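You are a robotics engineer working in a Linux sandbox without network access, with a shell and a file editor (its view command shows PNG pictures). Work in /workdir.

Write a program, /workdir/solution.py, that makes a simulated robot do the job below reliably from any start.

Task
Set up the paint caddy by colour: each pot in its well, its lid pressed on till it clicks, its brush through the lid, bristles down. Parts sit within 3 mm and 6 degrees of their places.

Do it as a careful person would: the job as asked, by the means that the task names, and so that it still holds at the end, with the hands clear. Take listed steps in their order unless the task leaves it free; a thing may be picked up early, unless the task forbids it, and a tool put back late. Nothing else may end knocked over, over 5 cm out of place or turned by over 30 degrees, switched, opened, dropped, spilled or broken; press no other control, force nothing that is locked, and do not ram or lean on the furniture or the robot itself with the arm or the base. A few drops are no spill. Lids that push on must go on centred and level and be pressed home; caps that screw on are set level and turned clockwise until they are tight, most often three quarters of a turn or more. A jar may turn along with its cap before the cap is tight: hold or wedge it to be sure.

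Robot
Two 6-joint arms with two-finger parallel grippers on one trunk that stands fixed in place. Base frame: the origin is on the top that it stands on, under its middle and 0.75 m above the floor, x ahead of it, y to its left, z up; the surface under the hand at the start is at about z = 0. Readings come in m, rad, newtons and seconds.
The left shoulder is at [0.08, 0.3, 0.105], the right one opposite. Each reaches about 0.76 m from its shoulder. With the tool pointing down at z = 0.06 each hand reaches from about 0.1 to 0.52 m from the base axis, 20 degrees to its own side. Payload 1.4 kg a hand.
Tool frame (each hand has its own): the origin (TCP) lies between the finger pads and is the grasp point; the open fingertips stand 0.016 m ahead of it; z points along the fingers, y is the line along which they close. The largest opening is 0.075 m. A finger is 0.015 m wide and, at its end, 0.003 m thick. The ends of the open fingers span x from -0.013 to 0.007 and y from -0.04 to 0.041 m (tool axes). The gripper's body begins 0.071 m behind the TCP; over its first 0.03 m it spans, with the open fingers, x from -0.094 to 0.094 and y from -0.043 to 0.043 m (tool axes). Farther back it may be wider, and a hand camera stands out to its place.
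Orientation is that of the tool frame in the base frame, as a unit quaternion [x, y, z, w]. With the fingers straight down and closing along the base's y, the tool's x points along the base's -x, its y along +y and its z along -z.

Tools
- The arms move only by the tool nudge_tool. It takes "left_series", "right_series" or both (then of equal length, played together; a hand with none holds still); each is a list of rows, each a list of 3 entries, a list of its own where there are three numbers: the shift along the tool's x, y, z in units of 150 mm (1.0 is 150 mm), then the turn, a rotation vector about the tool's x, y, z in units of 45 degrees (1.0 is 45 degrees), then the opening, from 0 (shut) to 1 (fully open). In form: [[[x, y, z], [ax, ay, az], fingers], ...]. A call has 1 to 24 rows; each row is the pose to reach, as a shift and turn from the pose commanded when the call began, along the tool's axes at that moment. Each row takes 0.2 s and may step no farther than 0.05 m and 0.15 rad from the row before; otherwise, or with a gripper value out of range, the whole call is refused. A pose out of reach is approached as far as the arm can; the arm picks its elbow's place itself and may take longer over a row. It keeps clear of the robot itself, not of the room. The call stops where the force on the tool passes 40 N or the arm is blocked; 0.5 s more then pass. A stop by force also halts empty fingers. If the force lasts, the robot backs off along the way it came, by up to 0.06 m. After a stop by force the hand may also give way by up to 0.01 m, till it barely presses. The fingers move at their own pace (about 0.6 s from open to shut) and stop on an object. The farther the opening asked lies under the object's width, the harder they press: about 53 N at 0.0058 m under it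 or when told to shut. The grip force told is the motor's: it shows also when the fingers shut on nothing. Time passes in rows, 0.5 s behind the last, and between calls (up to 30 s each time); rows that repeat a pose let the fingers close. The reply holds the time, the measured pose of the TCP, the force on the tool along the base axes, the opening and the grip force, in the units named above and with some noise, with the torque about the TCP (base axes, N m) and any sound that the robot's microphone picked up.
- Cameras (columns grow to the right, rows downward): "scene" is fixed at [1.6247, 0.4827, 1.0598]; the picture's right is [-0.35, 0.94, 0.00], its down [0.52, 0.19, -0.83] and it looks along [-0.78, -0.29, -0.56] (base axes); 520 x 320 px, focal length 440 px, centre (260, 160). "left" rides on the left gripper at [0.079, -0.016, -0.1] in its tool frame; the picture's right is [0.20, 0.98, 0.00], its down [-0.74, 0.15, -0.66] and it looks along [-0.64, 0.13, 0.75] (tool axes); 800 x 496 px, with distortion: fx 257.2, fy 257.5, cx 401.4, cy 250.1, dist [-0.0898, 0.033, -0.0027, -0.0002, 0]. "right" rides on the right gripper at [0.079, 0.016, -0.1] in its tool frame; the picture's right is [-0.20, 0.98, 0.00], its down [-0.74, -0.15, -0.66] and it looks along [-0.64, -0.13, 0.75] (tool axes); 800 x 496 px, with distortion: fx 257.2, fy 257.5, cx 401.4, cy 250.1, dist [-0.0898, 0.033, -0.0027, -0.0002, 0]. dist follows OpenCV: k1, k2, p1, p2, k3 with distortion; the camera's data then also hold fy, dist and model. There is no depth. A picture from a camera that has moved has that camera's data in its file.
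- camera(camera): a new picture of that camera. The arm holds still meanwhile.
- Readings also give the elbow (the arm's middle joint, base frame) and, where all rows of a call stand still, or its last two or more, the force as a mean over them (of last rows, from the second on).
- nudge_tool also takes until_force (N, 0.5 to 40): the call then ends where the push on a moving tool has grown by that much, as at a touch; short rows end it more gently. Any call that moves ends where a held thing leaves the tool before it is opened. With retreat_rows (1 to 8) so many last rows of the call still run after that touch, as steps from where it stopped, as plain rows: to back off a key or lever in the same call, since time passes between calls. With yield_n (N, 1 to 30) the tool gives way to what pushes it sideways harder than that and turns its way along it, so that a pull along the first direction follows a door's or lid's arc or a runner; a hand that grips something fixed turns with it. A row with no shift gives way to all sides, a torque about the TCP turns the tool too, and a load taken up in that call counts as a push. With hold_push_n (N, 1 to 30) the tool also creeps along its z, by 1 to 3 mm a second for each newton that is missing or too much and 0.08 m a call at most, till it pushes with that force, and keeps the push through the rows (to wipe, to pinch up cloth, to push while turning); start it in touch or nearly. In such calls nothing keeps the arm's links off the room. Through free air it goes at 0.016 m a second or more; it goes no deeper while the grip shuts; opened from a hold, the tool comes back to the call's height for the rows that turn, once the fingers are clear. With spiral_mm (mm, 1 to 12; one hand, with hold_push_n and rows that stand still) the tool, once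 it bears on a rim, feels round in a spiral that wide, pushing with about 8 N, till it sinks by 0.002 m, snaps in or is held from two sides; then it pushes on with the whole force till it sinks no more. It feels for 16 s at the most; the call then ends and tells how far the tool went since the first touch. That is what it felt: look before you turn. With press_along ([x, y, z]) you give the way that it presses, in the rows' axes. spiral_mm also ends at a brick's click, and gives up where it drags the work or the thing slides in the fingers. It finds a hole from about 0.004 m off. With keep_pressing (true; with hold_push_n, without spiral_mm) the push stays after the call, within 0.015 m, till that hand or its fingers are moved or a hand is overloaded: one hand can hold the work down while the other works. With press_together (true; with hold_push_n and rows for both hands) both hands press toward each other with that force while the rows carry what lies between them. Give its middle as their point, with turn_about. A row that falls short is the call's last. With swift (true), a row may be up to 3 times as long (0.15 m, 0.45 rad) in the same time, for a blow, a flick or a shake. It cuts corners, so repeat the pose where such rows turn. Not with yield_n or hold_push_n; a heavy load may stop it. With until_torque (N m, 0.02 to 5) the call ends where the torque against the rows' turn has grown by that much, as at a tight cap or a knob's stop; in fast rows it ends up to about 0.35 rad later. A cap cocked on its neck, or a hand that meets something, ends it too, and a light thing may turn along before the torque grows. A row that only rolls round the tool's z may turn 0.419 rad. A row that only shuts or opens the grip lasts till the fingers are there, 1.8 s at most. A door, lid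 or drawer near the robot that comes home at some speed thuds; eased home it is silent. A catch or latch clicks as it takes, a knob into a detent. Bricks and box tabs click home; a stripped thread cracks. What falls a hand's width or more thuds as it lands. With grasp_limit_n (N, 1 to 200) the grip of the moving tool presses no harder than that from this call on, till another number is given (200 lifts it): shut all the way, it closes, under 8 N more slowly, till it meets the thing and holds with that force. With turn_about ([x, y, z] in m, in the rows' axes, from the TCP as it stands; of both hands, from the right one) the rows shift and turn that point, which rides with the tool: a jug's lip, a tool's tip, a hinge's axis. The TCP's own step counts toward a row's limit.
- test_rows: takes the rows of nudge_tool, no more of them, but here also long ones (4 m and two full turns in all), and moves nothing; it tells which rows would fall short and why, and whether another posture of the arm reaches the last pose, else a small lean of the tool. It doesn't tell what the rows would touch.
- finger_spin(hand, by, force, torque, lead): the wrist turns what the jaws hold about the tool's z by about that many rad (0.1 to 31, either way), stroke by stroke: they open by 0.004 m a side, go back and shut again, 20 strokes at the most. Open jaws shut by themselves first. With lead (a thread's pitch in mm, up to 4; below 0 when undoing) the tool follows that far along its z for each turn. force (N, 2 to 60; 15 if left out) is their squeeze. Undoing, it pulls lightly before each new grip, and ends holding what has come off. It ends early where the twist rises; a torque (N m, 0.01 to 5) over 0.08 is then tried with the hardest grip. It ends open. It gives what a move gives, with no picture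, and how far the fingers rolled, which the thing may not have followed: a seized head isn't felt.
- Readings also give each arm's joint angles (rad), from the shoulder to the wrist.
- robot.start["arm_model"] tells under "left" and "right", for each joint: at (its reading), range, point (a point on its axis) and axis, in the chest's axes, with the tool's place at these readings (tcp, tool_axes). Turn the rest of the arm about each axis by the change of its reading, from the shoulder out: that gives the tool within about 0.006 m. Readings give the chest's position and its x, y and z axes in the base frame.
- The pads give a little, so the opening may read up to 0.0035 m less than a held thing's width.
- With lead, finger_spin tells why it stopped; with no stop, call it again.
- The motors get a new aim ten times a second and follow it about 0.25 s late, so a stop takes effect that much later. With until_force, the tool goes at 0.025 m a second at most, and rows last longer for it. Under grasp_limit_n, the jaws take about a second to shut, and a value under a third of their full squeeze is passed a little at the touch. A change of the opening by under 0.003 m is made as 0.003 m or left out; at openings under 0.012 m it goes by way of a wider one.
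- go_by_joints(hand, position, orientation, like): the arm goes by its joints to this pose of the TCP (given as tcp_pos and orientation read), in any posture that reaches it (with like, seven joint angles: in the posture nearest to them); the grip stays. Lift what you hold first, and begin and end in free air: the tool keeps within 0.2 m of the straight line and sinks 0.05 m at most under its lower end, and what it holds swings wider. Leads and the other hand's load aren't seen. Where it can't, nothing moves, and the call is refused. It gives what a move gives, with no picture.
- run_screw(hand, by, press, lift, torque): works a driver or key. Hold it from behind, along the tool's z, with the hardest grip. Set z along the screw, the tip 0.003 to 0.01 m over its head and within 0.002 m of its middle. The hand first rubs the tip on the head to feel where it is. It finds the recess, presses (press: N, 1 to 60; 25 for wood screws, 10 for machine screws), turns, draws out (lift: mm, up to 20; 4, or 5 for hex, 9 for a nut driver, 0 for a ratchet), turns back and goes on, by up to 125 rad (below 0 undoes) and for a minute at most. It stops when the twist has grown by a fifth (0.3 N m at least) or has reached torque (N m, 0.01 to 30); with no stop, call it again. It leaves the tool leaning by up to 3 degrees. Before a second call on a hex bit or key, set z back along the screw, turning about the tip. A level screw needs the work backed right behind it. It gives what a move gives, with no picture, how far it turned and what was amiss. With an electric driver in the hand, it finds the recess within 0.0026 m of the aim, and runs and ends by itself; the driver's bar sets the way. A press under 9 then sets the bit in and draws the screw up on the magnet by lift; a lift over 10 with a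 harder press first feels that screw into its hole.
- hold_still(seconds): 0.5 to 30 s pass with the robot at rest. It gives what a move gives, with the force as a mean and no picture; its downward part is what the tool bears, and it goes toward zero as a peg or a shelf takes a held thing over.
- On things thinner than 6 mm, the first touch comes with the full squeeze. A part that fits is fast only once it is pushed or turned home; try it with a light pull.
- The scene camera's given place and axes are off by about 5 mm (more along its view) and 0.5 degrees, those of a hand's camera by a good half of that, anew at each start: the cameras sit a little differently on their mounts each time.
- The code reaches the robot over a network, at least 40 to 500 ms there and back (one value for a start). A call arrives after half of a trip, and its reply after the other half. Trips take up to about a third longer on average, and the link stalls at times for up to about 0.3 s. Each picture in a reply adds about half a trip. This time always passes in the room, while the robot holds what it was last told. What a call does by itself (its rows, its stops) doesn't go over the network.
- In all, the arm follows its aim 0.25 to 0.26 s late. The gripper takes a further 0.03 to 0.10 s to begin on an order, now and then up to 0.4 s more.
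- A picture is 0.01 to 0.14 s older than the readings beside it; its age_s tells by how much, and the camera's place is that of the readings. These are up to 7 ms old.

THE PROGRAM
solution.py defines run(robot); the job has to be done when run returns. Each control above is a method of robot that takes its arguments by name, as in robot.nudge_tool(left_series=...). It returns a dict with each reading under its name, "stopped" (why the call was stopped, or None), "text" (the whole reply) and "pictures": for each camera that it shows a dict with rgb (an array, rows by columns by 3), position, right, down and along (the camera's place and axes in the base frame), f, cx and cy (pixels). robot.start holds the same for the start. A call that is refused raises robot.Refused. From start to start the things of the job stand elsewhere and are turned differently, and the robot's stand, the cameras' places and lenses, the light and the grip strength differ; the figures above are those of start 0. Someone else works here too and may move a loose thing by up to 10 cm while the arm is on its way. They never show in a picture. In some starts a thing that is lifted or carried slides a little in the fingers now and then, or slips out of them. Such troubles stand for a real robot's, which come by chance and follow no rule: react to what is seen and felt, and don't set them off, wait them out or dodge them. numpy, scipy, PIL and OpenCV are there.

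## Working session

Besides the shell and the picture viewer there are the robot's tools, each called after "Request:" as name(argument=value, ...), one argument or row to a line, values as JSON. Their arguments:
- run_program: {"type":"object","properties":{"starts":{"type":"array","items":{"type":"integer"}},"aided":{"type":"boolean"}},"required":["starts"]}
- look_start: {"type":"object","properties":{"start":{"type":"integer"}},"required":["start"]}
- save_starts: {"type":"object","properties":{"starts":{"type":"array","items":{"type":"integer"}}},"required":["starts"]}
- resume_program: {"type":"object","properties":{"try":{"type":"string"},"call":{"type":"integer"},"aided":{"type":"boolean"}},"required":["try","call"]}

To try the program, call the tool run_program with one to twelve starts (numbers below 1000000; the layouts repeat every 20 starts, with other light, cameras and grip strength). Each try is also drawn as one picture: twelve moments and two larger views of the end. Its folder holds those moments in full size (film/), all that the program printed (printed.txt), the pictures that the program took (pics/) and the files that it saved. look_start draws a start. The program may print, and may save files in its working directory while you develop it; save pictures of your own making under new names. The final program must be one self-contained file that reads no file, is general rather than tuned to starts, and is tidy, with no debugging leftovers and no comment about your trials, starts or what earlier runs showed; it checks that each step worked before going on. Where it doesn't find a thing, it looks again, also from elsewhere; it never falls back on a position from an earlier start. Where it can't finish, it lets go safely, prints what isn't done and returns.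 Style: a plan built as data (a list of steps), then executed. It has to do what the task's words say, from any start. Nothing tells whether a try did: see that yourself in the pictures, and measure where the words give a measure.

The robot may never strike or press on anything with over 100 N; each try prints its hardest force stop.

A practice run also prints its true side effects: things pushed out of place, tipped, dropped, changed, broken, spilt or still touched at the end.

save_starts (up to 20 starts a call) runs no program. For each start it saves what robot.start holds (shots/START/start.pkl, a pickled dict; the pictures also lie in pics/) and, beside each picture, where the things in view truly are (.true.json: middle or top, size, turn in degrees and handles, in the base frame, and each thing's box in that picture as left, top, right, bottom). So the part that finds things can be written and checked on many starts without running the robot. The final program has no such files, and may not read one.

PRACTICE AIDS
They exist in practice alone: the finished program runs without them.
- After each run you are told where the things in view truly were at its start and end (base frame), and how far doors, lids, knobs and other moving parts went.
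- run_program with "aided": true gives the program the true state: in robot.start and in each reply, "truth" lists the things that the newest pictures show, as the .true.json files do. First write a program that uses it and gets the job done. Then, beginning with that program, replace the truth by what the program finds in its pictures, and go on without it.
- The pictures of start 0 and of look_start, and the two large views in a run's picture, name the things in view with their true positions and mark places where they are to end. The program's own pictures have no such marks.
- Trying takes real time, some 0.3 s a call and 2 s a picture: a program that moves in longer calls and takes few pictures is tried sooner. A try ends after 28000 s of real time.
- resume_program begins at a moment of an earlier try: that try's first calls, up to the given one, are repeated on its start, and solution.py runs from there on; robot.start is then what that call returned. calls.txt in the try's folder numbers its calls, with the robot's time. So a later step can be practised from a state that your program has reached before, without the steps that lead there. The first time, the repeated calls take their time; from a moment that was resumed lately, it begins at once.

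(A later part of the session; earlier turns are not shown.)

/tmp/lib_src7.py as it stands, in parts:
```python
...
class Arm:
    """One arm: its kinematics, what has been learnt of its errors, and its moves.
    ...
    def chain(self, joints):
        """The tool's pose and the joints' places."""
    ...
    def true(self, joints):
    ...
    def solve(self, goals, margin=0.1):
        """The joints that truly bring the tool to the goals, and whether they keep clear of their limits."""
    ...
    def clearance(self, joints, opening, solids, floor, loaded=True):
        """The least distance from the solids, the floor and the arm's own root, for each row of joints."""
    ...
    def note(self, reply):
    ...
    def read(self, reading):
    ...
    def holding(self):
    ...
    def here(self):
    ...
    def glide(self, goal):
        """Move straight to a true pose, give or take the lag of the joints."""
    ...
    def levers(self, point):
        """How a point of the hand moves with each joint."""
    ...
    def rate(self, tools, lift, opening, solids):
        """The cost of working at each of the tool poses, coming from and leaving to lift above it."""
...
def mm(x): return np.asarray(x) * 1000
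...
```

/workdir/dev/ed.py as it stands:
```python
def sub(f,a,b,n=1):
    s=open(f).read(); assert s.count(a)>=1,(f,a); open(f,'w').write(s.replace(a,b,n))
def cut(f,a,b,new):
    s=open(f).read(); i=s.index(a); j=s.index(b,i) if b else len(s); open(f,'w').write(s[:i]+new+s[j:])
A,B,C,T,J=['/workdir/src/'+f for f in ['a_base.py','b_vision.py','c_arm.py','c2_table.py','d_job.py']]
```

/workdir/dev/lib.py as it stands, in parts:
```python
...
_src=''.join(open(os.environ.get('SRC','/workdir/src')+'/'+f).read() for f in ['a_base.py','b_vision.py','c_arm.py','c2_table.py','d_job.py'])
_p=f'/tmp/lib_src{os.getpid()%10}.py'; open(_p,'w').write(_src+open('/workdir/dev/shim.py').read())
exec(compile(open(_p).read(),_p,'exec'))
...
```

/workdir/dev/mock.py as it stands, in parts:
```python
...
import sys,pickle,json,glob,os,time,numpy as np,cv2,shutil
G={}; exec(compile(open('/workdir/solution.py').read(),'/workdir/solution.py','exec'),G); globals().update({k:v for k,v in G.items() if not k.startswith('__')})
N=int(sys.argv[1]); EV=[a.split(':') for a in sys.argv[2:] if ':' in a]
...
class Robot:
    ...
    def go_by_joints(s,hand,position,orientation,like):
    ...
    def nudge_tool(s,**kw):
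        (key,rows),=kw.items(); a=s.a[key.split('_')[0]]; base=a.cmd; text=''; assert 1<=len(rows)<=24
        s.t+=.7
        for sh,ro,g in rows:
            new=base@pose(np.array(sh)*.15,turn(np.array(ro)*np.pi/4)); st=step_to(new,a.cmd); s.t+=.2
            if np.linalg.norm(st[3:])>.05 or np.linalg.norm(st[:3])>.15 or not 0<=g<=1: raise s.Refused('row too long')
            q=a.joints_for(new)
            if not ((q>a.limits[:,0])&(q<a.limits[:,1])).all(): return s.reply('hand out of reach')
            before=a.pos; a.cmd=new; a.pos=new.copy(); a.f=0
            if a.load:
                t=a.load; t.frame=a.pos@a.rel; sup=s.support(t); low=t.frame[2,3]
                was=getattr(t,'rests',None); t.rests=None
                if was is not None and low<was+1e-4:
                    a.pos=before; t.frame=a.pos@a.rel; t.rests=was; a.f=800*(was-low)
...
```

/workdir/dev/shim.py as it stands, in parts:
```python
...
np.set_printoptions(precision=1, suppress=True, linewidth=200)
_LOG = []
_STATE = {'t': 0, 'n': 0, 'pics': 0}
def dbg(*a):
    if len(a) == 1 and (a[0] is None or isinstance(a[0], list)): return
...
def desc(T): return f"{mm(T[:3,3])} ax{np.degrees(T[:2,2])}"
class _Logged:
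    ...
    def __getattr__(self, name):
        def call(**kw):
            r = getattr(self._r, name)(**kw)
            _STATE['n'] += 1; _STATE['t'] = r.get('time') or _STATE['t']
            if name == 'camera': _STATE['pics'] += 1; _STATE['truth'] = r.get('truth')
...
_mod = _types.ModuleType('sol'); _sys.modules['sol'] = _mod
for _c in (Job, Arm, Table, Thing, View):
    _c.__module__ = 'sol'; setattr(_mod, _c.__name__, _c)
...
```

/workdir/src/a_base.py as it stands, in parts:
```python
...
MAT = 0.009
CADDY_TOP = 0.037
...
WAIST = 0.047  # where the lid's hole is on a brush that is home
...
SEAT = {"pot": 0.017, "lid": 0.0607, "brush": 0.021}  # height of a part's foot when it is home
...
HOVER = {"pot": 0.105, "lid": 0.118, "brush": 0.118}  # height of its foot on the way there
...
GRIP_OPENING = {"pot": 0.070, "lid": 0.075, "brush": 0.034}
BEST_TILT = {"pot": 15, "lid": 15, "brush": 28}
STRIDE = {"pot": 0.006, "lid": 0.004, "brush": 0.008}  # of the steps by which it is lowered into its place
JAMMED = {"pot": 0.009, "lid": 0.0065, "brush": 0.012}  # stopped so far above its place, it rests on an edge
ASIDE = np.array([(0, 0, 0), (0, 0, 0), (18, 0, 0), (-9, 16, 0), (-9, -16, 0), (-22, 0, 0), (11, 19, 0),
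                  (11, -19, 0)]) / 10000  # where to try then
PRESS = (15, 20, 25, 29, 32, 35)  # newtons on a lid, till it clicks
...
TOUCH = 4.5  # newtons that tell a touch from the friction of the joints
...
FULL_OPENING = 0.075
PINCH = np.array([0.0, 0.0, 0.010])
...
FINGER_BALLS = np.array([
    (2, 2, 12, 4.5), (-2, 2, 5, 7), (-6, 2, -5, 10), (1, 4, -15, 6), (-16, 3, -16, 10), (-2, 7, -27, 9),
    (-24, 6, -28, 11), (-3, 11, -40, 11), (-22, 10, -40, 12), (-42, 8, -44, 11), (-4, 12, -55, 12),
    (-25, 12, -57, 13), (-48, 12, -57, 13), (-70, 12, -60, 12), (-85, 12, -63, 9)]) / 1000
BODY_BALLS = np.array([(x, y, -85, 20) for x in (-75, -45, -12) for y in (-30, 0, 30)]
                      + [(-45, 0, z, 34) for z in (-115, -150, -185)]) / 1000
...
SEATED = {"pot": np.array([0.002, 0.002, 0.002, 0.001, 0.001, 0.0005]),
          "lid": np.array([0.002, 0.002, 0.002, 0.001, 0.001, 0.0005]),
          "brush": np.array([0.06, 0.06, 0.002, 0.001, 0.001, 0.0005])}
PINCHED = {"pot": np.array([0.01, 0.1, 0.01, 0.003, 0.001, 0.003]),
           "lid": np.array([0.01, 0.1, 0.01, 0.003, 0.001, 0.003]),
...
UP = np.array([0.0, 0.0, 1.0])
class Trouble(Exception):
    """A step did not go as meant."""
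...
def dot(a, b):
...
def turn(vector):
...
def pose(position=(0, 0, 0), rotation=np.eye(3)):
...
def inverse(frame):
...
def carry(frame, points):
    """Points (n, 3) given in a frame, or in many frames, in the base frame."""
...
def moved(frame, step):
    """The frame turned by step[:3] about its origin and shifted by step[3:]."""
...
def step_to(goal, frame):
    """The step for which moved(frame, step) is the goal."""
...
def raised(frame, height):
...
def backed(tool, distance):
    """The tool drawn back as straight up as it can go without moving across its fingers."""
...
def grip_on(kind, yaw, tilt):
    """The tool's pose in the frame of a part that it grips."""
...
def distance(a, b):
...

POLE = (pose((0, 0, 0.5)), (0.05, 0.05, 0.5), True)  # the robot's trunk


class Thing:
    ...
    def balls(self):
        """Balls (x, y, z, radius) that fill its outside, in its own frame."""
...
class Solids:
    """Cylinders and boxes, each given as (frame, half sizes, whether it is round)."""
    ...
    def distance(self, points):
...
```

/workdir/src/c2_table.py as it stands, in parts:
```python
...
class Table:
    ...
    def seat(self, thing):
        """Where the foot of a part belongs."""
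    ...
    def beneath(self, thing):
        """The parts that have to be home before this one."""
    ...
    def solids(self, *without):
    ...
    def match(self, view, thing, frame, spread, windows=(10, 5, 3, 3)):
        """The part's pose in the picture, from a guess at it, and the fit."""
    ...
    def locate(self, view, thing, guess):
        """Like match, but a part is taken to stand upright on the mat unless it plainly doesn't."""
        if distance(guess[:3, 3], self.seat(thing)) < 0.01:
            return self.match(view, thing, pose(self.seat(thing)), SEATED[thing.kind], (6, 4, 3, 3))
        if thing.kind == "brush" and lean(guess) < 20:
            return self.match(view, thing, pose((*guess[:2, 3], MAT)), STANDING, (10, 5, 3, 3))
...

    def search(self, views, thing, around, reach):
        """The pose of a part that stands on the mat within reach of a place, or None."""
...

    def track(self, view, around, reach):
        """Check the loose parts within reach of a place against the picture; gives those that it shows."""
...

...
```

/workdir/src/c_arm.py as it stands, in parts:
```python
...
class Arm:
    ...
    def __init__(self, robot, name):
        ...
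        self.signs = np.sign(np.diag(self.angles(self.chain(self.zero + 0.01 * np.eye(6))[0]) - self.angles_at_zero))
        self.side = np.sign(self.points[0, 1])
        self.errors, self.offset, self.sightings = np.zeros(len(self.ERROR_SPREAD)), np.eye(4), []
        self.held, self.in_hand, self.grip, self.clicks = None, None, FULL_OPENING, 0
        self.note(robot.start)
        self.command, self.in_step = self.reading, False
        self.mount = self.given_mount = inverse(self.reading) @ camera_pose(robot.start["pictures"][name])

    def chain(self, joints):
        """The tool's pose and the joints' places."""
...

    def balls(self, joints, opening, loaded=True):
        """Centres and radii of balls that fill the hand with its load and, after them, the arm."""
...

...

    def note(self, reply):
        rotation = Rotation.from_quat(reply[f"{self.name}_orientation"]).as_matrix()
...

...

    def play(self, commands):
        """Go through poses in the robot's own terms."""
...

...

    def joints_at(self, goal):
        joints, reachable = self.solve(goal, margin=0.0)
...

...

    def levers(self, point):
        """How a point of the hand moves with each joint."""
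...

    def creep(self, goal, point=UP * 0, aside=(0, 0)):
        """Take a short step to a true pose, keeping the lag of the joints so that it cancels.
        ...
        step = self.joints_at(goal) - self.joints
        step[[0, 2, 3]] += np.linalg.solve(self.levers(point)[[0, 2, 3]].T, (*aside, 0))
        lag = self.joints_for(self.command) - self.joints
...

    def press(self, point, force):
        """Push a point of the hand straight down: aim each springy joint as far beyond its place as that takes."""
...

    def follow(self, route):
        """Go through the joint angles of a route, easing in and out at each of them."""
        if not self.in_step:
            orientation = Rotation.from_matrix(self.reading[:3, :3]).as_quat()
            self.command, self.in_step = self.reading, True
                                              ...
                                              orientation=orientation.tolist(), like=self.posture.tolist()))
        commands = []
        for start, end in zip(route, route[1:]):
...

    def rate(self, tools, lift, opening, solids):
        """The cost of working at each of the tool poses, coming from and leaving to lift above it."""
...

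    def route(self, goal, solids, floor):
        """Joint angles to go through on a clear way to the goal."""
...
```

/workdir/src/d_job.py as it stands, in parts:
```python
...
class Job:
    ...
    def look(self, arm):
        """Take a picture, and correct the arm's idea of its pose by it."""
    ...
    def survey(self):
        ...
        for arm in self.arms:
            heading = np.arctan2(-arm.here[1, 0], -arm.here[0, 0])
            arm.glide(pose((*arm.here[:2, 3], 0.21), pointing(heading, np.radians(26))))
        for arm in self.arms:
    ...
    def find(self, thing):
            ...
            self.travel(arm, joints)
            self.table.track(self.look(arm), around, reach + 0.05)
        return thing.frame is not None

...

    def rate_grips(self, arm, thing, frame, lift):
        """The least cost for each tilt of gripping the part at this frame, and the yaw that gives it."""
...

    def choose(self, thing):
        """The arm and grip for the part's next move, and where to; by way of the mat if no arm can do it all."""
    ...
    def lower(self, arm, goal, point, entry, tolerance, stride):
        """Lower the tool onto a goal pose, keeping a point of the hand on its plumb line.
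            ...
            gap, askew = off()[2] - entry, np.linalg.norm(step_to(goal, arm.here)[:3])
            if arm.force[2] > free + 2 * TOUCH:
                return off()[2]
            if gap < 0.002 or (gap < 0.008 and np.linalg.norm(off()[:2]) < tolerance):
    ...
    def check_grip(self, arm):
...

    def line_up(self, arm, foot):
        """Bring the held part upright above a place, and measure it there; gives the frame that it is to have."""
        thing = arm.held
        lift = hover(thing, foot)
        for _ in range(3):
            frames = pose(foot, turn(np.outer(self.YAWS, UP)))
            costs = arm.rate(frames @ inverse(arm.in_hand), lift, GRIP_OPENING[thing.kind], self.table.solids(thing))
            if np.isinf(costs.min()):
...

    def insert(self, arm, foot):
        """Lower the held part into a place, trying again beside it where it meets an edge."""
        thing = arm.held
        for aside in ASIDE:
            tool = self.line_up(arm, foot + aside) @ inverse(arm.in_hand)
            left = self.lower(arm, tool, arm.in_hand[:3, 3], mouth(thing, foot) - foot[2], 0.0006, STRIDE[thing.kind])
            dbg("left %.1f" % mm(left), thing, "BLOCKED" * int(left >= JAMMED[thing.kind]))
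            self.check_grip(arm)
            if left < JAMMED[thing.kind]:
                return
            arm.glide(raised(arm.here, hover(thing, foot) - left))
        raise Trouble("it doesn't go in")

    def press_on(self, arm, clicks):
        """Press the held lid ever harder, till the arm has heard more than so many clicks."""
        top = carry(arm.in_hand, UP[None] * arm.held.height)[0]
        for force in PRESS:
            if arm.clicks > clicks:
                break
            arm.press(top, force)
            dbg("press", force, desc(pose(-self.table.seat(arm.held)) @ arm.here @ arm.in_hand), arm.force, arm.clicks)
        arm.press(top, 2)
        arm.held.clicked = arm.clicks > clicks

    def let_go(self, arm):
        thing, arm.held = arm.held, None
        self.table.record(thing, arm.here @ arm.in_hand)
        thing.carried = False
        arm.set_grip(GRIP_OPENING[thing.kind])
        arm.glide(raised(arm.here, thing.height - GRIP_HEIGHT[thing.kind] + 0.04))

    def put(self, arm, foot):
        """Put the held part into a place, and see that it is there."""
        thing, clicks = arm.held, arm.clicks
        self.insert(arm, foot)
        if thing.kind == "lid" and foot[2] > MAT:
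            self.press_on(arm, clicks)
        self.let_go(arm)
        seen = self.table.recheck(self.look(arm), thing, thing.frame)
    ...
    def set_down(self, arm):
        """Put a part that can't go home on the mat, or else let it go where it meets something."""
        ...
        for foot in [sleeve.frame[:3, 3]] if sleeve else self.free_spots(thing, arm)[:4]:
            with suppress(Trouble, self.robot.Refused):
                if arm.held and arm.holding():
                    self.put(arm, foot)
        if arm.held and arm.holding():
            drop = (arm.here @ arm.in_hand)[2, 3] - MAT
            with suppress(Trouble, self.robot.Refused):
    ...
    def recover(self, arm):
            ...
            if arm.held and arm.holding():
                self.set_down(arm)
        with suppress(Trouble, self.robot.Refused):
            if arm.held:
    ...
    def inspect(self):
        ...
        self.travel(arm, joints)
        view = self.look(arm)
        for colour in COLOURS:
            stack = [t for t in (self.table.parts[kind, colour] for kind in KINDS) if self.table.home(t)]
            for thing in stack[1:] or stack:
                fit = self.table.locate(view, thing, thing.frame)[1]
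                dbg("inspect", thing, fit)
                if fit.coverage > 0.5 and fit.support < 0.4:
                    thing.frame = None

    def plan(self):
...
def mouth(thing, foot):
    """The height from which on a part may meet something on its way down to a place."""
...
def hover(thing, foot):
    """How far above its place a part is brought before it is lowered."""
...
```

```bash
cd /workdir; cat > dev/t_self.py <<'E'
exec(open('/workdir/dev/lib.py').read())
import re
out=pickle.load(open('/workdir/runs/011_start0/self.pkl','rb'))
class R: start=pickle.load(open('/workdir/shots/0/start.pkl','rb'))
arms={n:Arm(R,n) for n in ('left','right')}
far=Solids([(pose((5,5,5)),(.01,.01,.01),True)])
rows=[]
for n,q,t in out:
    a=arms[n]; c=a.clearance(q[None],.075,far,-1)[0]; p=a.clearance(q[None],.075,Solids([POLE]),-1)[0]
    bad='every row' not in t
    T=a.chain(q)[0]
    rows.append((c,p,bad,n,distance(T[:2,3],a.points[0,:2]),T[2,3],q,t))
rows.sort(key=lambda r:-r[0])
for lo in np.arange(-.02,.04,.005):
    s=[r for r in rows if lo<=r[0]<lo+.005]; print('%.3f'%lo,len(s),sum(r[2] for r in s))
np.set_printoptions(precision=2)
for r in [r for r in rows if r[2]][:25]: print('%.1f %.1f'%(r[0]*1e3,r[1]*1e3),r[3],'r%.2f z%.2f'%r[4:6],r[6],r[7][:170])
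E
python3 dev/t_self.py
```

```text
-0.020 9 9
-0.015 11 11
-0.010 10 9
-0.005 21 20
0.000 15 10
0.005 8 2
0.010 17 3
0.015 25 3
0.020 21 4
0.025 26 3
0.030 18 3
0.035 29 4
39.6 16.7 left r0.16 z0.07 [ 1.57 -0.46  2.37  1.16  1.32 -1.3 ] left hand would fall short: row 1 (row 1: the arm would meet the robot's body; short by 0.004 m and 0.035 rad; another posture of the arm reaches the last pose)
38.2 27.3 left r0.16 z0.05 [ 1.57 -0.42  2.43  1.13  1.31 -1.57] left hand would fall short: row 1 (row 1: the arm would meet the robot's body; short by 0.018 m and 0.14 rad; another posture of the arm reaches the last pose)
36.0 -27.6 left r0.22 z0.09 [ 1.57 -0.44  2.32  0.83  1.57 -0.  ] left hand would fall short: row 1, 2 (row 1: the arm would meet the robot's body; short by 0.021 m and 0.087 rad; another posture of the arm reaches the last pose)
35.2 -4.4 left r0.22 z0.11 [ 1.73 -0.77  2.51  0.66  1.87  0.31] left hand would fall short: row 1, 2 (row 1: the arm would meet the robot's body; short by 0.005 m and 0.017 rad; another posture of the arm reaches the last pose)
33.1 16.4 left r0.15 z0.03 [ 1.75 -0.4   2.51  0.99  1.49 -1.13] left hand would fall short: row 1, 2 (row 1: the arm would meet the robot's body; short by 0.027 m and 0.192 rad; no clear posture reaches the last pose from here)
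31.0 31.0 left r0.15 z0.07 [ 1.57 -0.48  2.38  1.24  1.83  1.57] left hand would fall short: row 2 (row 2: the arm would meet the robot's body; short by 0.006 m and 0.0 rad; no clear posture reaches the last pose from here; it does wit
30.4 -21.0 right r0.23 z0.09 [ 1.57 -0.57  2.44  0.66  1.57 -0.  ] right hand would fall short: row 1, 2 (row 1: the arm would meet the robot's body; short by 0.023 m and 0.087 rad; another posture of the arm reaches the last pose)
29.0 29.0 left r0.15 z0.03 [ 1.37 -0.47  2.55  1.04  1.14 -1.51] left hand would fall short: row 2 (row 2: the arm would meet the robot's body; short by 0.021 m and 0.0 rad; no clear posture reaches the last pose from here)
27.9 27.9 left r0.23 z0.05 [ 1.05 -0.73  2.74  0.34  1.57 -0.  ] left hand would fall short: row 2 (row 2: the arm would meet the robot's body; short by 0.022 m and 0.0 rad; no clear posture reaches the last pose from here; it does wit
27.7 25.5 left r0.21 z0.07 [ 1.39 -0.58  2.5   0.72  1.19 -0.61] left hand would fall short: row 1 (row 1: the arm would meet the robot's body; short by 0.008 m and 0.035 rad; another posture of the arm reaches the last pose)
23.4 23.4 left r0.15 z0.05 [ 1.97 -0.58  2.55  1.08  2.18  1.42] left hand would fall short: row 2 (row 2: the arm would meet the robot's body; short by 0.009 m and 0.0 rad; no clear posture reaches the last pose from here)
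22.9 22.9 left r0.20 z0.03 [ 1.37 -0.59  2.67  0.57  1.18 -0.62] left hand would fall short: row 1 (row 1: the arm would meet the robot's body; short by 0.021 m and 0.105 rad; another posture of the arm reaches the last pose)
22.3 22.3 left r0.15 z0.03 [ 0.44 -0.47  2.64  1.06  0.79 -1.69] left hand would fall short: row 2 (row 2: the arm would meet the robot's body; short by 0.006 m and 0.0 rad; no clear posture reaches the last pose from here; it does wit
20.6 20.6 right r0.14 z0.03 [ 1.04 -0.52  2.56  1.03  1.32 -1.3 ] right hand would fall short: row 2 (row 2: the arm would meet the robot's body; short by 0.01 m and 0.0 rad; no clear posture reaches the last pose from here)
19.1 19.1 left r0.14 z0.05 [ 1.36 -0.5   2.48  1.14  1.66  1.36] left hand would fall short: row 2 (row 2: the arm would meet the robot's body; short by 0.019 m and 0.0 rad; no clear posture reaches the last pose from here)
18.6 18.6 left r0.15 z0.03 [ 1.34 -0.86  2.75  0.81  2.    0.72] left hand would fall short: row 2 (row 2: the arm would meet the robot's body; short by 0.041 m and 0.0 rad; no clear posture reaches the last pose from here; it does wit
15.8 -1.6 left r0.16 z0.09 [ 1.61 -0.34  2.24  1.17  1.55 -0.22] left hand would fall short: row 1 (row 1: the arm would meet the robot's body; short by 0.02 m and 0.105 rad; another posture of the arm reaches the last pose)
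13.6 4.7 left r0.18 z0.07 [ 1.62 -0.61  2.48  0.86  1.7   0.29] left hand would fall short: row 1 (row 1: the arm would meet the robot's body; short by 0.005 m and 0.017 rad; another posture of the arm reaches the last pose)
13.1 13.1 left r0.13 z0.07 [ 1.37 -0.53  2.42  1.22  1.65  1.1 ] left hand would fall short: row 2 (row 2: the arm would meet the robot's body; short by 0.026 m and 0.0 rad; no clear posture reaches the last pose from here; it does wit
11.5 11.5 left r0.19 z0.05 [ 0.73 -0.94  2.78  0.57  1.9   0.34] left hand would fall short: row 2 (row 2: the arm would meet the robot's body; short by 0.032 m and 0.0 rad; no clear posture reaches the last pose from here; it does wit
9.7 2.1 left r0.17 z0.03 [ 1.57 -0.43  2.53  0.79  1.64  0.25] left hand would fall short: row 1, 2 (row 1: the arm would meet the robot's body; short by 0.02 m and 0.07 rad; another posture of the arm reaches the last pose)
9.4 9.4 left r0.13 z0.03 [ 1.34 -0.48  2.56  1.17  1.15 -1.82] left hand would fall short: row 2 (row 2: the arm would meet the robot's body; short by 0.037 m and 0.0 rad; no clear posture reaches the last pose from here)
4.1 4.1 left r0.16 z0.05 [ 0.04 -0.32  2.38  0.99  1.55 -0.22] left hand would fall short: row 2 (row 2: the arm would meet the robot's body; short by 0.006 m and 0.0 rad; no clear posture reaches the last pose from here; it does wit
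3.8 3.8 left r0.21 z0.09 [ 1.57 -0.86  2.62  0.6   1.57 -0.  ] left hand would fall short: row 1, 2 (row 1: the arm would meet the robot's body; short by 0.017 m and 0.07 rad; no clear posture reaches the last pose from here; it does
3.6 3.6 left r0.18 z0.03 [ 1.27 -1.    2.86  0.55  1.91  0.36] left hand would fall short: row 1, 2 (row 1: the arm would meet the robot's body; short by 0.033 m and 0.087 rad; no clear posture reaches the last pose from here; it doe
```

```bash
cd /workdir; cat > dev/t_self2.py <<'E'
exec(open('/workdir/dev/lib.py').read())
import re
from scipy.optimize import differential_evolution
out=pickle.load(open('/workdir/runs/011_start0/self.pkl','rb'))
class R: start=pickle.load(open('/workdir/shots/0/start.pkl','rb'))
arms={n:Arm(R,n) for n in ('left','right')}
H=[];Y=[];Rt=[];P=[];Q=[]
for n,q,t in out:
    a=arms[n]; m=re.search(r'fall short: row ([\d, ]+)',t); rows=m.group(1) if m else ''
    if '1' in rows and '2' not in rows: continue
    c,r=a.balls(q[None],.075); c=c[0]*(1,a.side,1); H.append(c[:-15]); Rt.append(c[-15:-8]); Y.append('2' in rows); Q.append((n,q,t))
H=np.array(H);Rt=np.array(Rt);Y=np.array(Y); rad=r[:-15]; base=np.array([.08,.3])
own=(np.linalg.norm(H[:,:,None]-Rt[:,None],axis=-1).min(2)-rad).min(1)
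pole=(np.linalg.norm(H[...,:2],axis=-1)-rad).min(1)
def parts(p):
    ro,rp,R0,hx,hy,z0=p
    d=np.maximum(np.abs(H[...,:2]-base)-(hx,hy),0)
    foot=(np.hypot(np.linalg.norm(d,axis=-1),np.maximum(H[...,2]-z0,0))-R0-rad).min(1)
    return np.array([own-ro,pole-rp,foot])
def loss(p):
    c=parts(p).min(0); return np.log1p(np.exp(np.clip(np.where(Y,c,-c)/.003,-30,30))).sum()
for bounds in ([(.02,.07),(.02,.1),(.02,.12),(0,1e-4),(0,1e-4),(0,.15)],[(.02,.07),(.02,.1),(0,.12),(0,.1),(0,.1),(0,.15)]):
    r=differential_evolution(loss,bounds,seed=0,maxiter=60,tol=1e-3); c=parts(r.x).min(0)
    print(mm(r.x),r.fun,'false clear',mm(np.sort(c[Y&(c>0)])),'false hit',mm(np.sort(c[~Y&(c<0)])))
E
python3 dev/t_self2.py
```

```text
[47.1 73.  67.8  0.   0.1 43.4] 74.66267253766104 false clear [ 2.3  4.8  6.1  9.3 10.4 12.  12.  16.  16.3 23.9] false hit [-21.6  -9.   -9.   -8.3  -5.   -5.   -4.2  -4.   -3.4  -1.8]
[ 45.2  52.3   9.8  12.3 100.   54.2] 28.968680229750003 false clear [ 0.   1.   1.4  1.5 17.9] false hit [-7.1 -3.1 -3.1 -2.3 -2.1 -1.  -0.1]
```

```bash
cd /workdir; cat >> dev/t_self2.py <<'E'
print('box')
def parts(p):
    ro,rp,hx,hy,z0,cx,cy,rc=p
    d=np.maximum(np.abs(H-(.08+cx,.3+cy,0))-(hx,hy,z0),0)
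    foot=(np.linalg.norm(d,axis=-1)-rad).min(1)
    col=(np.hypot(np.linalg.norm(H[...,:2]-base,axis=-1),np.maximum(H[...,2]-.15,0))-rc-rad).min(1)
    return np.array([own-ro,pole-rp,foot,col])
for seed in (0,1):
    r=differential_evolution(loss,[(.02,.07),(.02,.1),(0,.1),(0,.16),(0,.12),(-.03,.03),(-.03,.03),(.02,.07)],seed=seed,maxiter=80,tol=1e-3); c=parts(r.x).min(0)
    print(mm(r.x),r.fun,'false clear',mm(np.sort(c[Y&(c>0)])),'false hit',mm(np.sort(c[~Y&(c<0)])),np.bincount(parts(r.x).argmin(0)[Y]))
np.set_printoptions(precision=2)
for k in np.nonzero(Y&(c>.003))[0]: print(Q[k],mm(parts(r.x)[:,k]))
E
sed -i 's/^for bounds in (.*/for bounds in ():/' dev/t_self2.py; python3 dev/t_self2.py
```

```text
box
[ 44.1  52.3  41.9  79.6  68.3 -27.6 -26.3  20.7] 20.094980897292608 false clear [2.5] false hit [-6.  -2.1 -2.  -1.2 -1.  -1. ] [46  4 23  2]
[ 44.1  52.3  41.  133.1  66.4 -28.6  25.6  20.7] 20.764312099224682 false clear [2.5] false hit [-6.  -2.1 -2.1 -1.2 -1.  -1. ] [46  4 23  2]
```

```bash
cd /workdir; python3 - <<'E'
exec(open('/workdir/dev/ed.py').read())
sub(C,'''        self.command, self.in_step = self.reading, False
        self.mount =''','''        self.command, self.in_step, self.shunned = self.reading, False, np.empty((0, 6))
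        self.mount =''')
sub(C,'''        self.side = np.sign(self.points[0, 1])
''','''        self.side = np.sign(self.points[0, 1])
        self.foot = Solids([POLE, (pose(self.points[0] * (1, 1, 0) - (0.028, 0, 0)), FOOT_HALF, False)])
''')
cut(C,'    def balls(self, joints','    def note(self','''    def balls(self, opening):
        """Balls (x, y, z, radius) that fill the hand."""
        boom = np.linspace((-0.01, 0, -0.11), self.mount[:3, 3] + (0.003, 0, -0.003), 7)
        fingers = [(FINGER_BALLS + [0, opening / 2, 0, 0]) * [1, side, 1, 1] for side in (-1, 1)]
        return np.vstack([*fingers, BODY_BALLS, np.c_[boom, [0.009] * 6 + [0.018]]])

    def leeway(self, joints, opening):
        """How far the hand is from what the robot reckons to be its own body, for each row of joints."""
        (tool, places), balls = self.chain(joints), self.balls(opening)
        hand, upper_arm = carry(tool, balls[:, :3]), np.linspace(places[:, 1], places[:, 2], 7, axis=1)
        own = distance(hand[:, :, None], upper_arm[:, None]).min(2) - 0.048
        return (np.minimum(own, self.foot.distance(hand) - 0.004) - balls[:, 3]).min(1)

    def clearance(self, joints, opening, solids, floor, loaded=True):
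        """The least distance of the arm and its load from the solids, the floor and the robot, for each row."""
        balls = self.balls(opening)
        if self.held and loaded:
            load = self.held.balls()
            balls = np.vstack([balls, np.c_[carry(self.in_hand, load[:, :3]), load[:, 3]]])
        hand, places = carry(self.true(joints), balls[:, :3]), self.chain(joints + self.errors[:6])[1]
        links = np.hstack([np.linspace(places[:, k], places[:, k + 1], 7, axis=1) for k in (1, 2)] + [places[:, 4:5]])
        near = np.minimum(solids.distance(hand), hand[..., 2] - floor) - balls[:, 3]
        return np.min([near.min(1), solids.distance(links).min(1) - 0.038, self.leeway(joints, opening)], axis=0)

''')
cut(C,'    def play(self','    def joints_at','''    def catch_up(self):
        """At the start and after a stop, give the robot a command that is known."""
        if not self.in_step:
            self.command, self.in_step = raised(self.reading, 0.004), True
            orientation = Rotation.from_matrix(self.command[:3, :3]).as_quat()
            self.note(self.robot.go_by_joints(hand=self.name, position=self.command[:3, 3].tolist(),
                                              orientation=orientation.tolist(), like=self.posture.tolist()))

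    def play(self, commands):
        """Go through poses in the robot's own terms."""
        while len(commands):
            part, commands = np.array(commands[:24]), commands[24:]
            steps = step_to(inverse(self.command) @ part, np.eye(4))
            rows = [[(s[3:] / 0.15).tolist(), (s[:3] / (np.pi / 4)).tolist(), self.grip / FULL_OPENING] for s in steps]
            reply = self.robot.nudge_tool(**{f"{self.name}_series": rows})
            self.note(reply)
            self.command = part[-1]
            if reply["stopped"] or "out of reach" in reply["text"]:
                self.command, self.in_step = self.reading, False
                with suppress(self.robot.Refused):
                    self.catch_up()
                raise Trouble(f"the {self.name} arm was stopped: {reply['stopped'] or 'out of reach'}")

    def aim(self, command, pace=0.015):
        """Move the command in a straight line."""
        step = step_to(command, self.command)
        count = int(np.ceil(max(np.linalg.norm(step[3:]) / pace, np.linalg.norm(step[:3]) / 0.08, 1e-9)))
        self.play(moved(self.command, np.outer(np.arange(1, count + 1) / count, step)))

''')
cut(C,'    def catch_up(self','    def play(self','''    def take_up(self):
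        """Make the robot's command a known one: at the start, and after a stop."""
        self.command = raised(self.reading, 0.004)
        orientation = Rotation.from_matrix(self.command[:3, :3]).as_quat()
        with suppress(self.robot.Refused):
            self.note(self.robot.go_by_joints(hand=self.name, position=self.command[:3, 3].tolist(),
                                              orientation=orientation.tolist(), like=self.posture.tolist()))

''')
sub(C,'''                self.command, self.in_step = self.reading, False
                with suppress(self.robot.Refused):
                    self.catch_up()
''','''                self.take_up()
''')
sub(C,'self.command, self.in_step, self.shunned = self.reading, False, np.empty((0, 6))','self.command, self.shunned = self.reading, np.empty((0, 6))')
cut(C,'        if not self.in_step:\n            orientation','        commands = []','')
cut(C,'    def levers(self','    def creep','''    def levers(self, joints, point):
        """How a point of the hand moves with each joint."""
        places = carry(self.true(joints[..., None, :] + 1e-4 * np.eye(7, 6)), point[None])[..., 0, :]
        return (places[..., :6, :] - places[..., 6:, :]) / 1e-4

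''')
sub(C,'self.levers(point)[[0, 2, 3]]','self.levers(self.joints, point)[[0, 2, 3]]')
cut(C,'    def press(self','    def follow','''    def pressing(self, joints, point, force):
        """The aims of the springy joints that push a point of the hand straight down with this force."""
        return joints - force * self.levers(joints, point)[..., 2] / self.STIFFNESS

    def press(self, point, force):
        self.aim(self.chain(self.pressing(self.joints, point, force))[0], pace=0.006)

''')
cut(C,'    def rate(self','    def route','''    def rate(self, tools, lift, opening, solids, force):
        """The cost of working and pressing at each of the tool poses, coming from and leaving to lift above it."""
        joints, reachable = self.solve(backed(tools[..., None, :, :], np.linspace(0, lift, 4)))
        reachable = reachable.all(-1)
        costs, joints = np.full(reachable.shape, np.inf), joints[reachable]
        if len(joints):
            room = self.clearance(joints.reshape(-1, 6), opening, solids, MAT - 0.012, False).reshape(-1, 4).min(1)
            pressed = self.pressing(joints[:, 0], PINCH, force)
            room = np.minimum(room, self.leeway(pressed, opening) + 0.004)
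            joints = np.hstack([joints, pressed[:, None]])
            wrist = joints[:, 0, 4:] - self.limits[4:].mean(1)
            end = np.minimum(joints - self.limits[:, 0], self.limits[:, 1] - joints).min((1, 2))
            bend = self.bend(joints).min(1)
            strain = dot(wrist, wrist * (2.0, 0.4)) + 0.05 / np.maximum(end, 1e-3) + 0.3 / bend ** 2
            strain += 3 * (distance(joints[:, :1], self.shunned) < 0.3).sum(1)
            costs[reachable] = np.where(room > 0.004, 0.04 / np.clip(room, 0.004, 0.02) + strain, np.inf)
        return costs

''')
sub(A,'''POLE = (pose((0, 0, 0.5)), (0.05, 0.05, 0.5), True)  # the robot's trunk
''','''POLE = (pose((0, 0, 0.5)), (0.05, 0.05, 0.5), True)  # the robot's trunk
FOOT_HALF = (0.042, 0.106, 0.067)  # the room that the robot keeps free round the foot of an arm
''')
sub(J,'''            heading = np.arctan2(-arm.here[1, 0], -arm.here[0, 0])
''','''            arm.take_up()
            heading = np.arctan2(-arm.here[1, 0], -arm.here[0, 0])
''')
cut(J,'    def rate_grips','    def choose','''    def rate(self, arm, thing, frames, grips, lift):
        """The costs of gripping the part at these frames in these ways."""
        force = PRESS[3] * (thing.kind == "lid" and frames[..., 2, 3].max() > CADDY_TOP)
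        return arm.rate(frames @ grips, lift, GRIP_OPENING[thing.kind], self.table.solids(thing), force)

    def rate_grips(self, arm, thing, frame, lift):
        """The least cost for each tilt of gripping the part at this frame, and the yaw that gives it."""
        costs = self.rate(arm, thing, frame, grip_on(thing.kind, self.YAWS[None], self.TILTS[:, None]), lift)
        return costs.min(1) + ((np.degrees(self.TILTS) - BEST_TILT[thing.kind]) / 18) ** 2, self.YAWS[costs.argmin(1)]

''')
sub(J,'costs = arm.rate(frames @ inverse(arm.in_hand), lift, GRIP_OPENING[thing.kind], self.table.solids(thing))','costs = self.rate(arm, thing, frames, inverse(arm.in_hand), lift)')
sub(J,'''            if arm.force[2] > free + 2 * TOUCH:
''','''            if arm.force[2] > free + 2 * TOUCH or askew > 0.07:
''')
cut(J,'    def insert(self','    def let_go','''    def insert(self, arm, foot):
        """Lower the held part into a place, trying again beside it where it meets an edge."""
        thing, clicks = arm.held, arm.clicks
        for aside in ASIDE:
            tool = self.line_up(arm, foot, aside) @ inverse(arm.in_hand)
            left = self.lower(arm, tool, arm.in_hand[:3, 3], mouth(thing, foot) - foot[2], 0.0006, STRIDE[thing.kind])
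            dbg("left %.1f" % mm(left), thing, "BLOCKED" * int(left >= JAMMED[thing.kind]))
            self.check_grip(arm)
            if left < JAMMED[thing.kind] and (thing.kind != "lid" or foot[2] <= MAT or self.press_on(arm, clicks)):
                return
            self.lift_out(arm)
        raise Trouble("it doesn't go in")

    def lift_out(self, arm):
        """Raise the held part straight up, clear of whatever it was to go into."""
        arm.glide(raised(arm.here, max(HOVER[arm.held.kind] - (arm.here @ arm.in_hand)[2, 3], 0.002)))

    def press_on(self, arm, clicks):
        """Press the held lid ever harder, till the arm has heard more than so many clicks; gives whether it has."""
        top = carry(arm.in_hand, UP[None] * arm.held.height)[0]
        with suppress(Trouble):
            for force in PRESS:
                if arm.clicks > clicks:
                    break
                arm.press(top, force)
                dbg("press", force, desc(pose(-self.table.seat(arm.held)) @ arm.here @ arm.in_hand), arm.force, arm.clicks)
            arm.press(top, 2)
        arm.held.clicked = arm.clicks > clicks
        return arm.held.clicked

''')
sub(J,'''        thing, clicks = arm.held, arm.clicks
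        self.insert(arm, foot)
        if thing.kind == "lid" and foot[2] > MAT:
            self.press_on(arm, clicks)
        self.let_go(arm)''','''        thing = arm.held
        self.insert(arm, foot)
        self.let_go(arm)''')
sub(J,'''    def line_up(self, arm, foot):
        """Bring the held part upright above a place, and measure it there; gives the frame that it is to have."""
        thing = arm.held
        lift = hover(thing, foot)
        for _ in range(3):
            frames = pose(foot, turn(np.outer(self.YAWS, UP)))''','''    def line_up(self, arm, foot, aside):
        """Bring the held part upright above a place, and measure it there; gives the frame that it is to have."""
        thing = arm.held
        lift = hover(thing, foot)
        for _ in range(3):
            frames = pose(foot + aside, turn(np.outer(self.YAWS, UP)))''')
sub(J,'''            self.look(arm)
            change = step_to(arm.in_hand, before)''','''            view = self.look(arm)
            if aside.any() and foot[2] > SEAT["pot"] and self.table.lacks(view, self.table.beneath(thing)[-1]):
                raise Trouble("what it goes on isn't in its place")
            change = step_to(arm.in_hand, before)''')
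sub(J,'''                fit = self.table.locate(view, thing, thing.frame)[1]
                dbg("inspect", thing, fit)
                if fit.coverage > 0.5 and fit.support < 0.4:
                    thing.frame = None
''','''                self.table.lacks(view, thing)
''')
sub(J,'''        with suppress(Trouble, self.robot.Refused):
            if arm.held and arm.holding():
                self.set_down(arm)
''','''        arm.shunned = np.vstack([arm.shunned, arm.joints])
        with suppress(Trouble, self.robot.Refused):
            if arm.held and arm.holding():
                self.lift_out(arm)
                self.set_down(arm)
''')
sub(J,'''                if arm.held and arm.holding():
                    self.put(arm, foot)
''','''                if arm.held and arm.holding():
                    self.lift_out(arm)
                    self.put(arm, foot)
''')
sub(J,'''                self.lift_out(arm)
                self.set_down(arm)
''','''                self.set_down(arm)
''')
sub(T,'''    def track(self''','''    def lacks(self, view, thing):
        """Whether the picture plainly shows that a part isn't where it was; its place is then forgotten."""
        fit = self.locate(view, thing, thing.frame)[1]
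        dbg("inspect", thing, fit)
        if fit.coverage > 0.5 and fit.support < 0.35:
            thing.frame = None
        return thing.frame is None

    def track(self''')
sub(T,'''            return self.match(view, thing, pose(self.seat(thing)), SEATED[thing.kind], (6, 4, 3, 3))
''','''            waist = pose(self.seat(thing) + UP * WAIST)
            frames = [waist @ pose(rotation=turn(tip)) @ pose(-UP * WAIST) for tip in TIPS[thing.kind]]
            matches = [self.match(view, thing, frame, SEATED[thing.kind], (6, 4, 3, 3)) for frame in frames]
            return max(matches, key=lambda match: match[1].matched)
''')
sub(A,'''PINCHED = {''','''TIPS = {"pot": [(0, 0, 0)], "lid": [(0, 0, 0)],  # the ways in which a part may lean in its place
        "brush": [(0, 0, 0), (0.07, 0, 0), (-0.07, 0, 0), (0, 0.07, 0), (0, -0.07, 0)]}
PINCHED = {''')
sub('/workdir/dev/shim.py','''            r = getattr(self._r, name)(**kw)
''','''            if _STATE['t'] > LIMIT: raise SystemError('dev time limit')
            r = getattr(self._r, name)(**kw)
''')
sub('/workdir/dev/shim.py','_LOG = []\n','_LOG = []\nLIMIT = 1400\n')
E
python3 dev/t_seat.py 10_1 10_11 | cut -c1-150
```

```text
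10_1 50 yellow brush mid [ 0.3 -0.8] top [ 0.5 -1.1] lean 0.3 <62 s1.00 c0.81> True | true-lid [ 1. -1.] 0
10_1 53 orange brush mid [-2.4 -1.8] top [-8.7 -6.8] lean 6.1 <62 s1.00 c0.79> False | true-lid [-3. -2.] 5
10_1 55 orange brush mid [-2.2 -1.3] top [-7.4 -5.8] lean 5.3 <63 s1.00 c0.82> False | true-lid [-3. -2.] 5
10_1 57 orange brush mid [-2.4 -1.1] top [-7.9 -5.8] lean 5.5 <63 s1.00 c0.81> False | true-lid [-3. -2.] 5
10_1 59 orange brush mid [0.1 0.4] top [0.6 0.1] lean 0.4 <63 s1.00 c0.82> True | true-lid [1. 1.] 1
10_1 62 red brush mid [-1.6 -1.8] top [-6.  -5.9] lean 4.6 <62 s0.98 c0.82> False | true-lid [-2. -2.] 5
10_1 63 red brush mid [-1.2 -2. ] top [-4.5 -5.6] lean 3.8 <64 s1.00 c0.83> False | true-lid [-2. -2.] 5
10_1 65 red brush mid [ 0.  -0.6] top [-0.2 -2.3] lean 1.3 <65 s1.00 c0.84> True | true-lid [1. 0.] 1
10_1 68 purple brush mid [0.1 0.1] top [0.4 0.9] lean 0.6 <63 s1.00 c0.82> True | true-lid [-86.   1.] 0
10_1 71 blue brush mid [-3.1  0. ] top [-9.7 -2.1] lean 5.3 <59 s1.00 c0.77> False | true-lid [-92.   0.] 5
10_1 72 blue brush mid [-3.  -0.2] top [-9.8 -2. ] lean 5.4 <62 s1.00 c0.79> False | true-lid [-92.   0.] 5
10_1 74 blue brush mid [-0.1  0.4] top [-0.   0.4] lean 0.0 <62 s1.00 c0.81> True | true-lid [-88.   1.] 1
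10_1 77 green brush mid [-1.6 -1.4] top [-4.7 -6.4] lean 4.5 <61 s1.00 c0.79> False | true-lid [-2. -3.] 4
10_1 78 green brush mid [-1.4 -1.4] top [-4.  -6.3] lean 4.3 <63 s1.00 c0.82> False | true-lid [-2. -3.] 4
10_1 80 green brush mid [-0.3  0.7] top [0.1 0.7] lean 0.3 <63 s1.00 c0.82> True | true-lid [1. 0.] 1
10_11 59 yellow brush mid [-0.6  1. ] top [-1.8  1. ] lean 0.9 <64 s1.00 c0.82> True | true-lid [0. 0.] 0
10_11 62 orange brush mid [-2.5 -1.4] top [-8.5 -5.4] lean 5.5 <61 s1.00 c0.79> False | true-lid [-4. -2.] 5
10_11 63 orange brush mid [-2.5 -1. ] top [-8.3 -4.8] lean 5.3 <63 s1.00 c0.82> False | true-lid [-4. -2.] 5
10_11 65 orange brush mid [-0.2  0.5] top [-0.1  0.3] lean 0.2 <63 s1.00 c0.82> True | true-lid [1. 0.] 0
10_11 68 red brush mid [-2.2  1.6] top [-9.2  3.7] lean 5.6 <63 s1.00 c0.82> False | true-lid [-3.  1.] 5
10_11 69 red brush mid [-2.4  1.4] top [-9.4  3.3] lean 5.5 <65 s1.00 c0.84> False | true-lid [-3.  1.] 5
10_11 71 red brush mid [0.7 1.4] top [0.4 2. ] lean 0.5 <65 s1.00 c0.84> True | true-lid [1. 1.] 0
10_11 74 purple brush mid [ 0.2 -1.1] top [ 0.2 -1.2] lean 0.1 <62 s0.98 c0.82> True | true-lid [-86.  -2.] 0
10_11 77 blue brush mid [-1.6 -0.9] top [-5.7 -3.2] lean 3.5 <61 s1.00 c0.78> False | true-lid [ -2. -90.] 4
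10_11 78 blue brush mid [-1.6 -0.9] top [-5.7 -3. ] lean 3.5 <62 s1.00 c0.79> False | true-lid [ -2. -90.] 4
10_11 80 blue brush mid [0.4 0.3] top [1.4 0.4] lean 0.8 <63 s1.00 c0.82> True | true-lid [  1. -88.] 0
10_11 83 green brush mid [0.4 0.5] top [2.  0.4] lean 1.3 <63 s1.00 c0.82> True | true-lid [1. 0.] 1
```

```bash
cd /workdir; python3 - <<'E'
exec(open('/workdir/dev/ed.py').read())
sub('/workdir/dev/mock.py',"            before=a.pos;","            if a.leeway(q[None],a.gap)[0]<-.003: print('MOCK HIT self'); return s.reply('hand out of reach')\n            before=a.pos;")
E
python3 dev/build.py; cp solution.py /tmp/sol_mock.py; sed -i "s#open('/workdir/solution.py').read(),'/workdir/solution.py'#open(os.environ.get('SOL','/workdir/solution.py')).read(),'/workdir/solution.py'#" dev/mock.py
mkdir -p /tmp/m; (for n in 18 0 2 4 5 8 9 10 12 13; do OMP_NUM_THREADS=1 SOL=/tmp/sol_mock.py timeout 400 python3 dev/mock.py $n > /tmp/m/$n.txt 2>&1; done) & (for n in 14 15 16 17 19 3 1 6 7 11; do OMP_NUM_THREADS=1 SOL=/tmp/sol_mock.py timeout 400 python3 dev/mock.py $n > /tmp/m/$n.txt 2>&1; done) & sleep 100; grep "choose\|MOCK [EH]" /tmp/m/18.txt | cut -c1-150
```

```text
[44 p17 94s] choose green pot [ 315.9 -174.     9.4] ax[ 0. -0.] right cost 6.8 tilt 20.0 yaw 22.0  [303.9  37.1  17. ]
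MOCK END t=121 pics=20 bad: 17 ['red pot [  26. -225.   -8.] ax[0. 0.]', 'yellow pot [ 155. -273.   -8.] ax[0. 0.]', 'orange pot [ -91. -282.   -8.] a
```

```bash
cd /workdir; tail -12 /tmp/m/18.txt | cut -c1-200; tail -3 /tmp/m/14.txt | cut -c1-200
```

```text
    action(*arguments)
    ~~~~~~^^^^^^^^^^^^
  File "/workdir/solution.py", line 1354, in set_up
    dbg(checkpoint(self))
        ~~~~~~~~~~^^^^^^
  File "/workdir/solution.py", line 1480, in checkpoint
    if KEEP_DIR == '.': _pickle.dump((job, extra, dict(_STATE)), open(f"ck_{_STATE['n']:04d}.pkl", 'wb'))
                        ~~~~~~~~~~~~^^^^^^^^^^^^^^^^^^^^^^^^^^^^^^^^^^^^^^^^^^^^^^^^^^^^^^^^^^^^^^^^^^^^^
_pickle.PicklingError: Can't pickle <class 'Solids'>: attribute lookup Solids on builtins failed

real 19 cpu 19
MOCK END t=121 pics=20 bad: 17 ['red pot [  26. -225.   -8.] ax[0. 0.]', 'yellow pot [ 155. -273.   -8.] ax[0. 0.]', 'orange pot [ -91. -282.   -8.] ax[0. 0.]', 'blue pot [ -27. -205.   -8.] ax[0. 0.]

real 20 cpu 20
MOCK END t=116 pics=16 bad: 17 ['blue pot [-61. 290.  -8.] ax[0. 0.]', 'red pot [-137.  338.   -8.] ax[0. 0.]', 'orange pot [ 27. 205.  -8.] ax[0. 0.]', 'yellow pot [115. 117.  -8.] ax[0. 0.]']
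```

```bash
cd /workdir; pkill -f mock.py; sleep 0.5; for p in $(pgrep -f "for n in"); do kill $p 2>/dev/null; done; true
```

```text
(no output)
```

```bash
cd /workdir; ps aux | grep -c "[m]ock.py"; sed -i 's/for _c in (Job, Arm, Table, Thing, View):/for _c in (Job, Arm, Table, Thing, View, Solids):/' dev/shim.py; cat > dev/mocks.sh <<'E'
#!/bin/bash
# mocks.sh N N ...: mock runs, two at a time -> /tmp/m/N.txt
cp /workdir/solution.py /tmp/sol_mock.py; mkdir -p /tmp/m
printf '%s\n' "$@" | xargs -P2 -I{} sh -c 'OMP_NUM_THREADS=1 SOL=/tmp/sol_mock.py timeout 400 python3 /workdir/dev/mock.py {} > /tmp/m/{}.txt 2>&1'
for n in "$@"; do echo "$n: $(grep -c relay /tmp/m/$n.txt) relays, $(grep -c 'MOCK HIT' /tmp/m/$n.txt) hits, $(grep -c TROUBLE /tmp/m/$n.txt) troubles, maxcost $(grep -o 'cost [0-9.inf]*' /tmp/m/$n.txt | cut -c6- | sort -g | tail -1) $(grep 'MOCK END' /tmp/m/$n.txt | cut -c1-120)"; done
E
ps aux | grep "[m]ock.py" | head
```

```text
4
agent     4400  0.0  0.0   7696  3212 ?        S    13:23   0:00 timeout 400 python3 dev/mock.py 6
agent     4401  0.0  0.0   7696  3248 ?        S    13:23   0:00 timeout 400 python3 dev/mock.py 10
```

```bash
cd /workdir; for i in $(seq 12); do pkill -f "dev/moc[k].py"; sleep 0.7; done; ps aux | grep -c "[m]ock.py"; python3 dev/build.py; bash dev/mocks.sh 18 14 0 2 4 5 8 9 10 12 13 15; grep "choose" /tmp/m/18.txt | cut -c1-150
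```

```text
0
18: 0 relays, 0 hits, 0 troubles, maxcost 9.6 MOCK END t=651 pics=72 bad: 0 []
14: 0 relays, 0 hits, 0 troubles, maxcost 14.3 MOCK END t=646 pics=68 bad: 0 []
0: 0 relays, 0 hits, 0 troubles, maxcost 10.8 MOCK END t=673 pics=71 bad: 0 []
2: 0 relays, 0 hits, 0 troubles, maxcost 11.2 MOCK END t=661 pics=71 bad: 0 []
4: 0 relays, 0 hits, 11 troubles, maxcost 14.4 MOCK END t=1247 pics=139 bad: 2 ['blue lid [-234.  -304.   -51.7] ax[0. 0.]', 'blue brush [-184.   25.  -12.] ax[0. 0.]'
5: 0 relays, 0 hits, 0 troubles, maxcost 9.3 MOCK END t=628 pics=66 bad: 0 []
8: 0 relays, 0 hits, 0 troubles, maxcost 10.3 MOCK END t=636 pics=67 bad: 0 []
9: 0 relays, 0 hits, 0 troubles, maxcost 13.0 MOCK END t=646 pics=71 bad: 0 []
10: 0 relays, 0 hits, 0 troubles, maxcost 11.2 MOCK END t=655 pics=71 bad: 0 []
12: 0 relays, 0 hits, 0 troubles, maxcost 10.5 MOCK END t=664 pics=68 bad: 0 []
13: 0 relays, 0 hits, 0 troubles, maxcost 10.8 MOCK END t=637 pics=66 bad: 0 []
15: 0 relays, 0 hits, 0 troubles, maxcost 13.7 MOCK END t=612 pics=67 bad: 0 []
[44 p17 94s] choose green pot [ 315.9 -174.     9.4] ax[ 0. -0.] right cost 6.8 tilt 20.0 yaw 22.0  [303.9  37.1  17. ]
[67 p20 120s] choose blue pot [276.8 -80.1   9.3] ax[-0.  0.] right cost 7.8 tilt 25.0 yaw 45.0  [303.9 125.1  17. ]
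[90 p23 145s] choose purple pot [188.9 -80.2   9.3] ax[-0.  0.] left cost 8.2 tilt 15.0 yaw -75.0  [303.8 213.1  17. ]
[116 p26 183s] choose red pot [ 241.6 -187.2    9.4] ax[-0. -0.] right cost 8.1 tilt 15.0 yaw 30.0  [215.9  37.1  17. ]
[140 p29 212s] choose orange pot [ 125.1 -156.4    9.4] ax[-0.  0.] right cost 7.5 tilt 20.0 yaw 30.0  [215.9 125.1  17. ]
[163 p32 238s] choose yellow pot [370.4 -60.1   9.3] ax[-0. -0.] right cost 9.6 tilt 35.0 yaw 45.0  [215.8 213.1  17. ]
[186 p35 265s] choose green lid [346.4 352.6   9.3] ax[-0. -0.] left cost 9.3 tilt 15.0 yaw 7.0  [304.3  37.6  60.7]
[214 p38 305s] choose blue lid [311.8 463.1   9.3] ax[-0. -0.] left cost 7.7 tilt 15.0 yaw 30.0  [304.4 125.7  60.7]
[241 p41 340s] choose purple lid [188.7 414.3   9.3] ax[-0. -0.] left cost 7.8 tilt 15.0 yaw 68.0  [304.5 213.   60.7]
[268 p44 375s] choose red lid [276.6 330.    9.3] ax[-0. -0.] left cost 7.7 tilt 15.0 yaw 7.0  [216.4  37.5  60.7]
[294 p47 405s] choose orange lid [193.3 495.7   9.3] ax[-0. -0.] left cost 7.7 tilt 15.0 yaw 53.0  [216.1 125.5  60.7]
[321 p50 440s] choose yellow lid [188.9 330.    9.1] ax[ 0. -0.] left cost 8.1 tilt 15.0 yaw 53.0  [216.  213.9  60.7]
[347 p53 473s] choose green brush [399.  150.3   9.6] ax[0. 0.] left cost 5.8 tilt 35.0 yaw -7.0  [304.5  37.5  21. ]
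[374 p56 501s] choose blue brush [398.9 100.5   9.5] ax[0. 0.] left cost 4.8 tilt 30.0 yaw -38.0  [304.6 125.6  21. ]
[401 p59 528s] choose purple brush [399.4  50.7   9.4] ax[-0. -0.] left cost 5.3 tilt 35.0 yaw -22.0  [304.6 212.9  21. ]
[428 p62 556s] choose red brush [399.1   0.6   9.4] ax[-0. -0.] left cost 5.1 tilt 35.0 yaw -45.0  [216.5  37.3  21. ]
[455 p65 585s] choose orange brush [399.  199.8   9.7] ax[0. 0.] left cost 5.7 tilt 30.0 yaw 0.0  [216.3 125.3  21. ]
[482 p68 615s] choose yellow brush [399.2 249.7   9.4] ax[0. 0.] left cost 4.9 tilt 30.0 yaw -7.0  [216.1 213.9  21. ]
```

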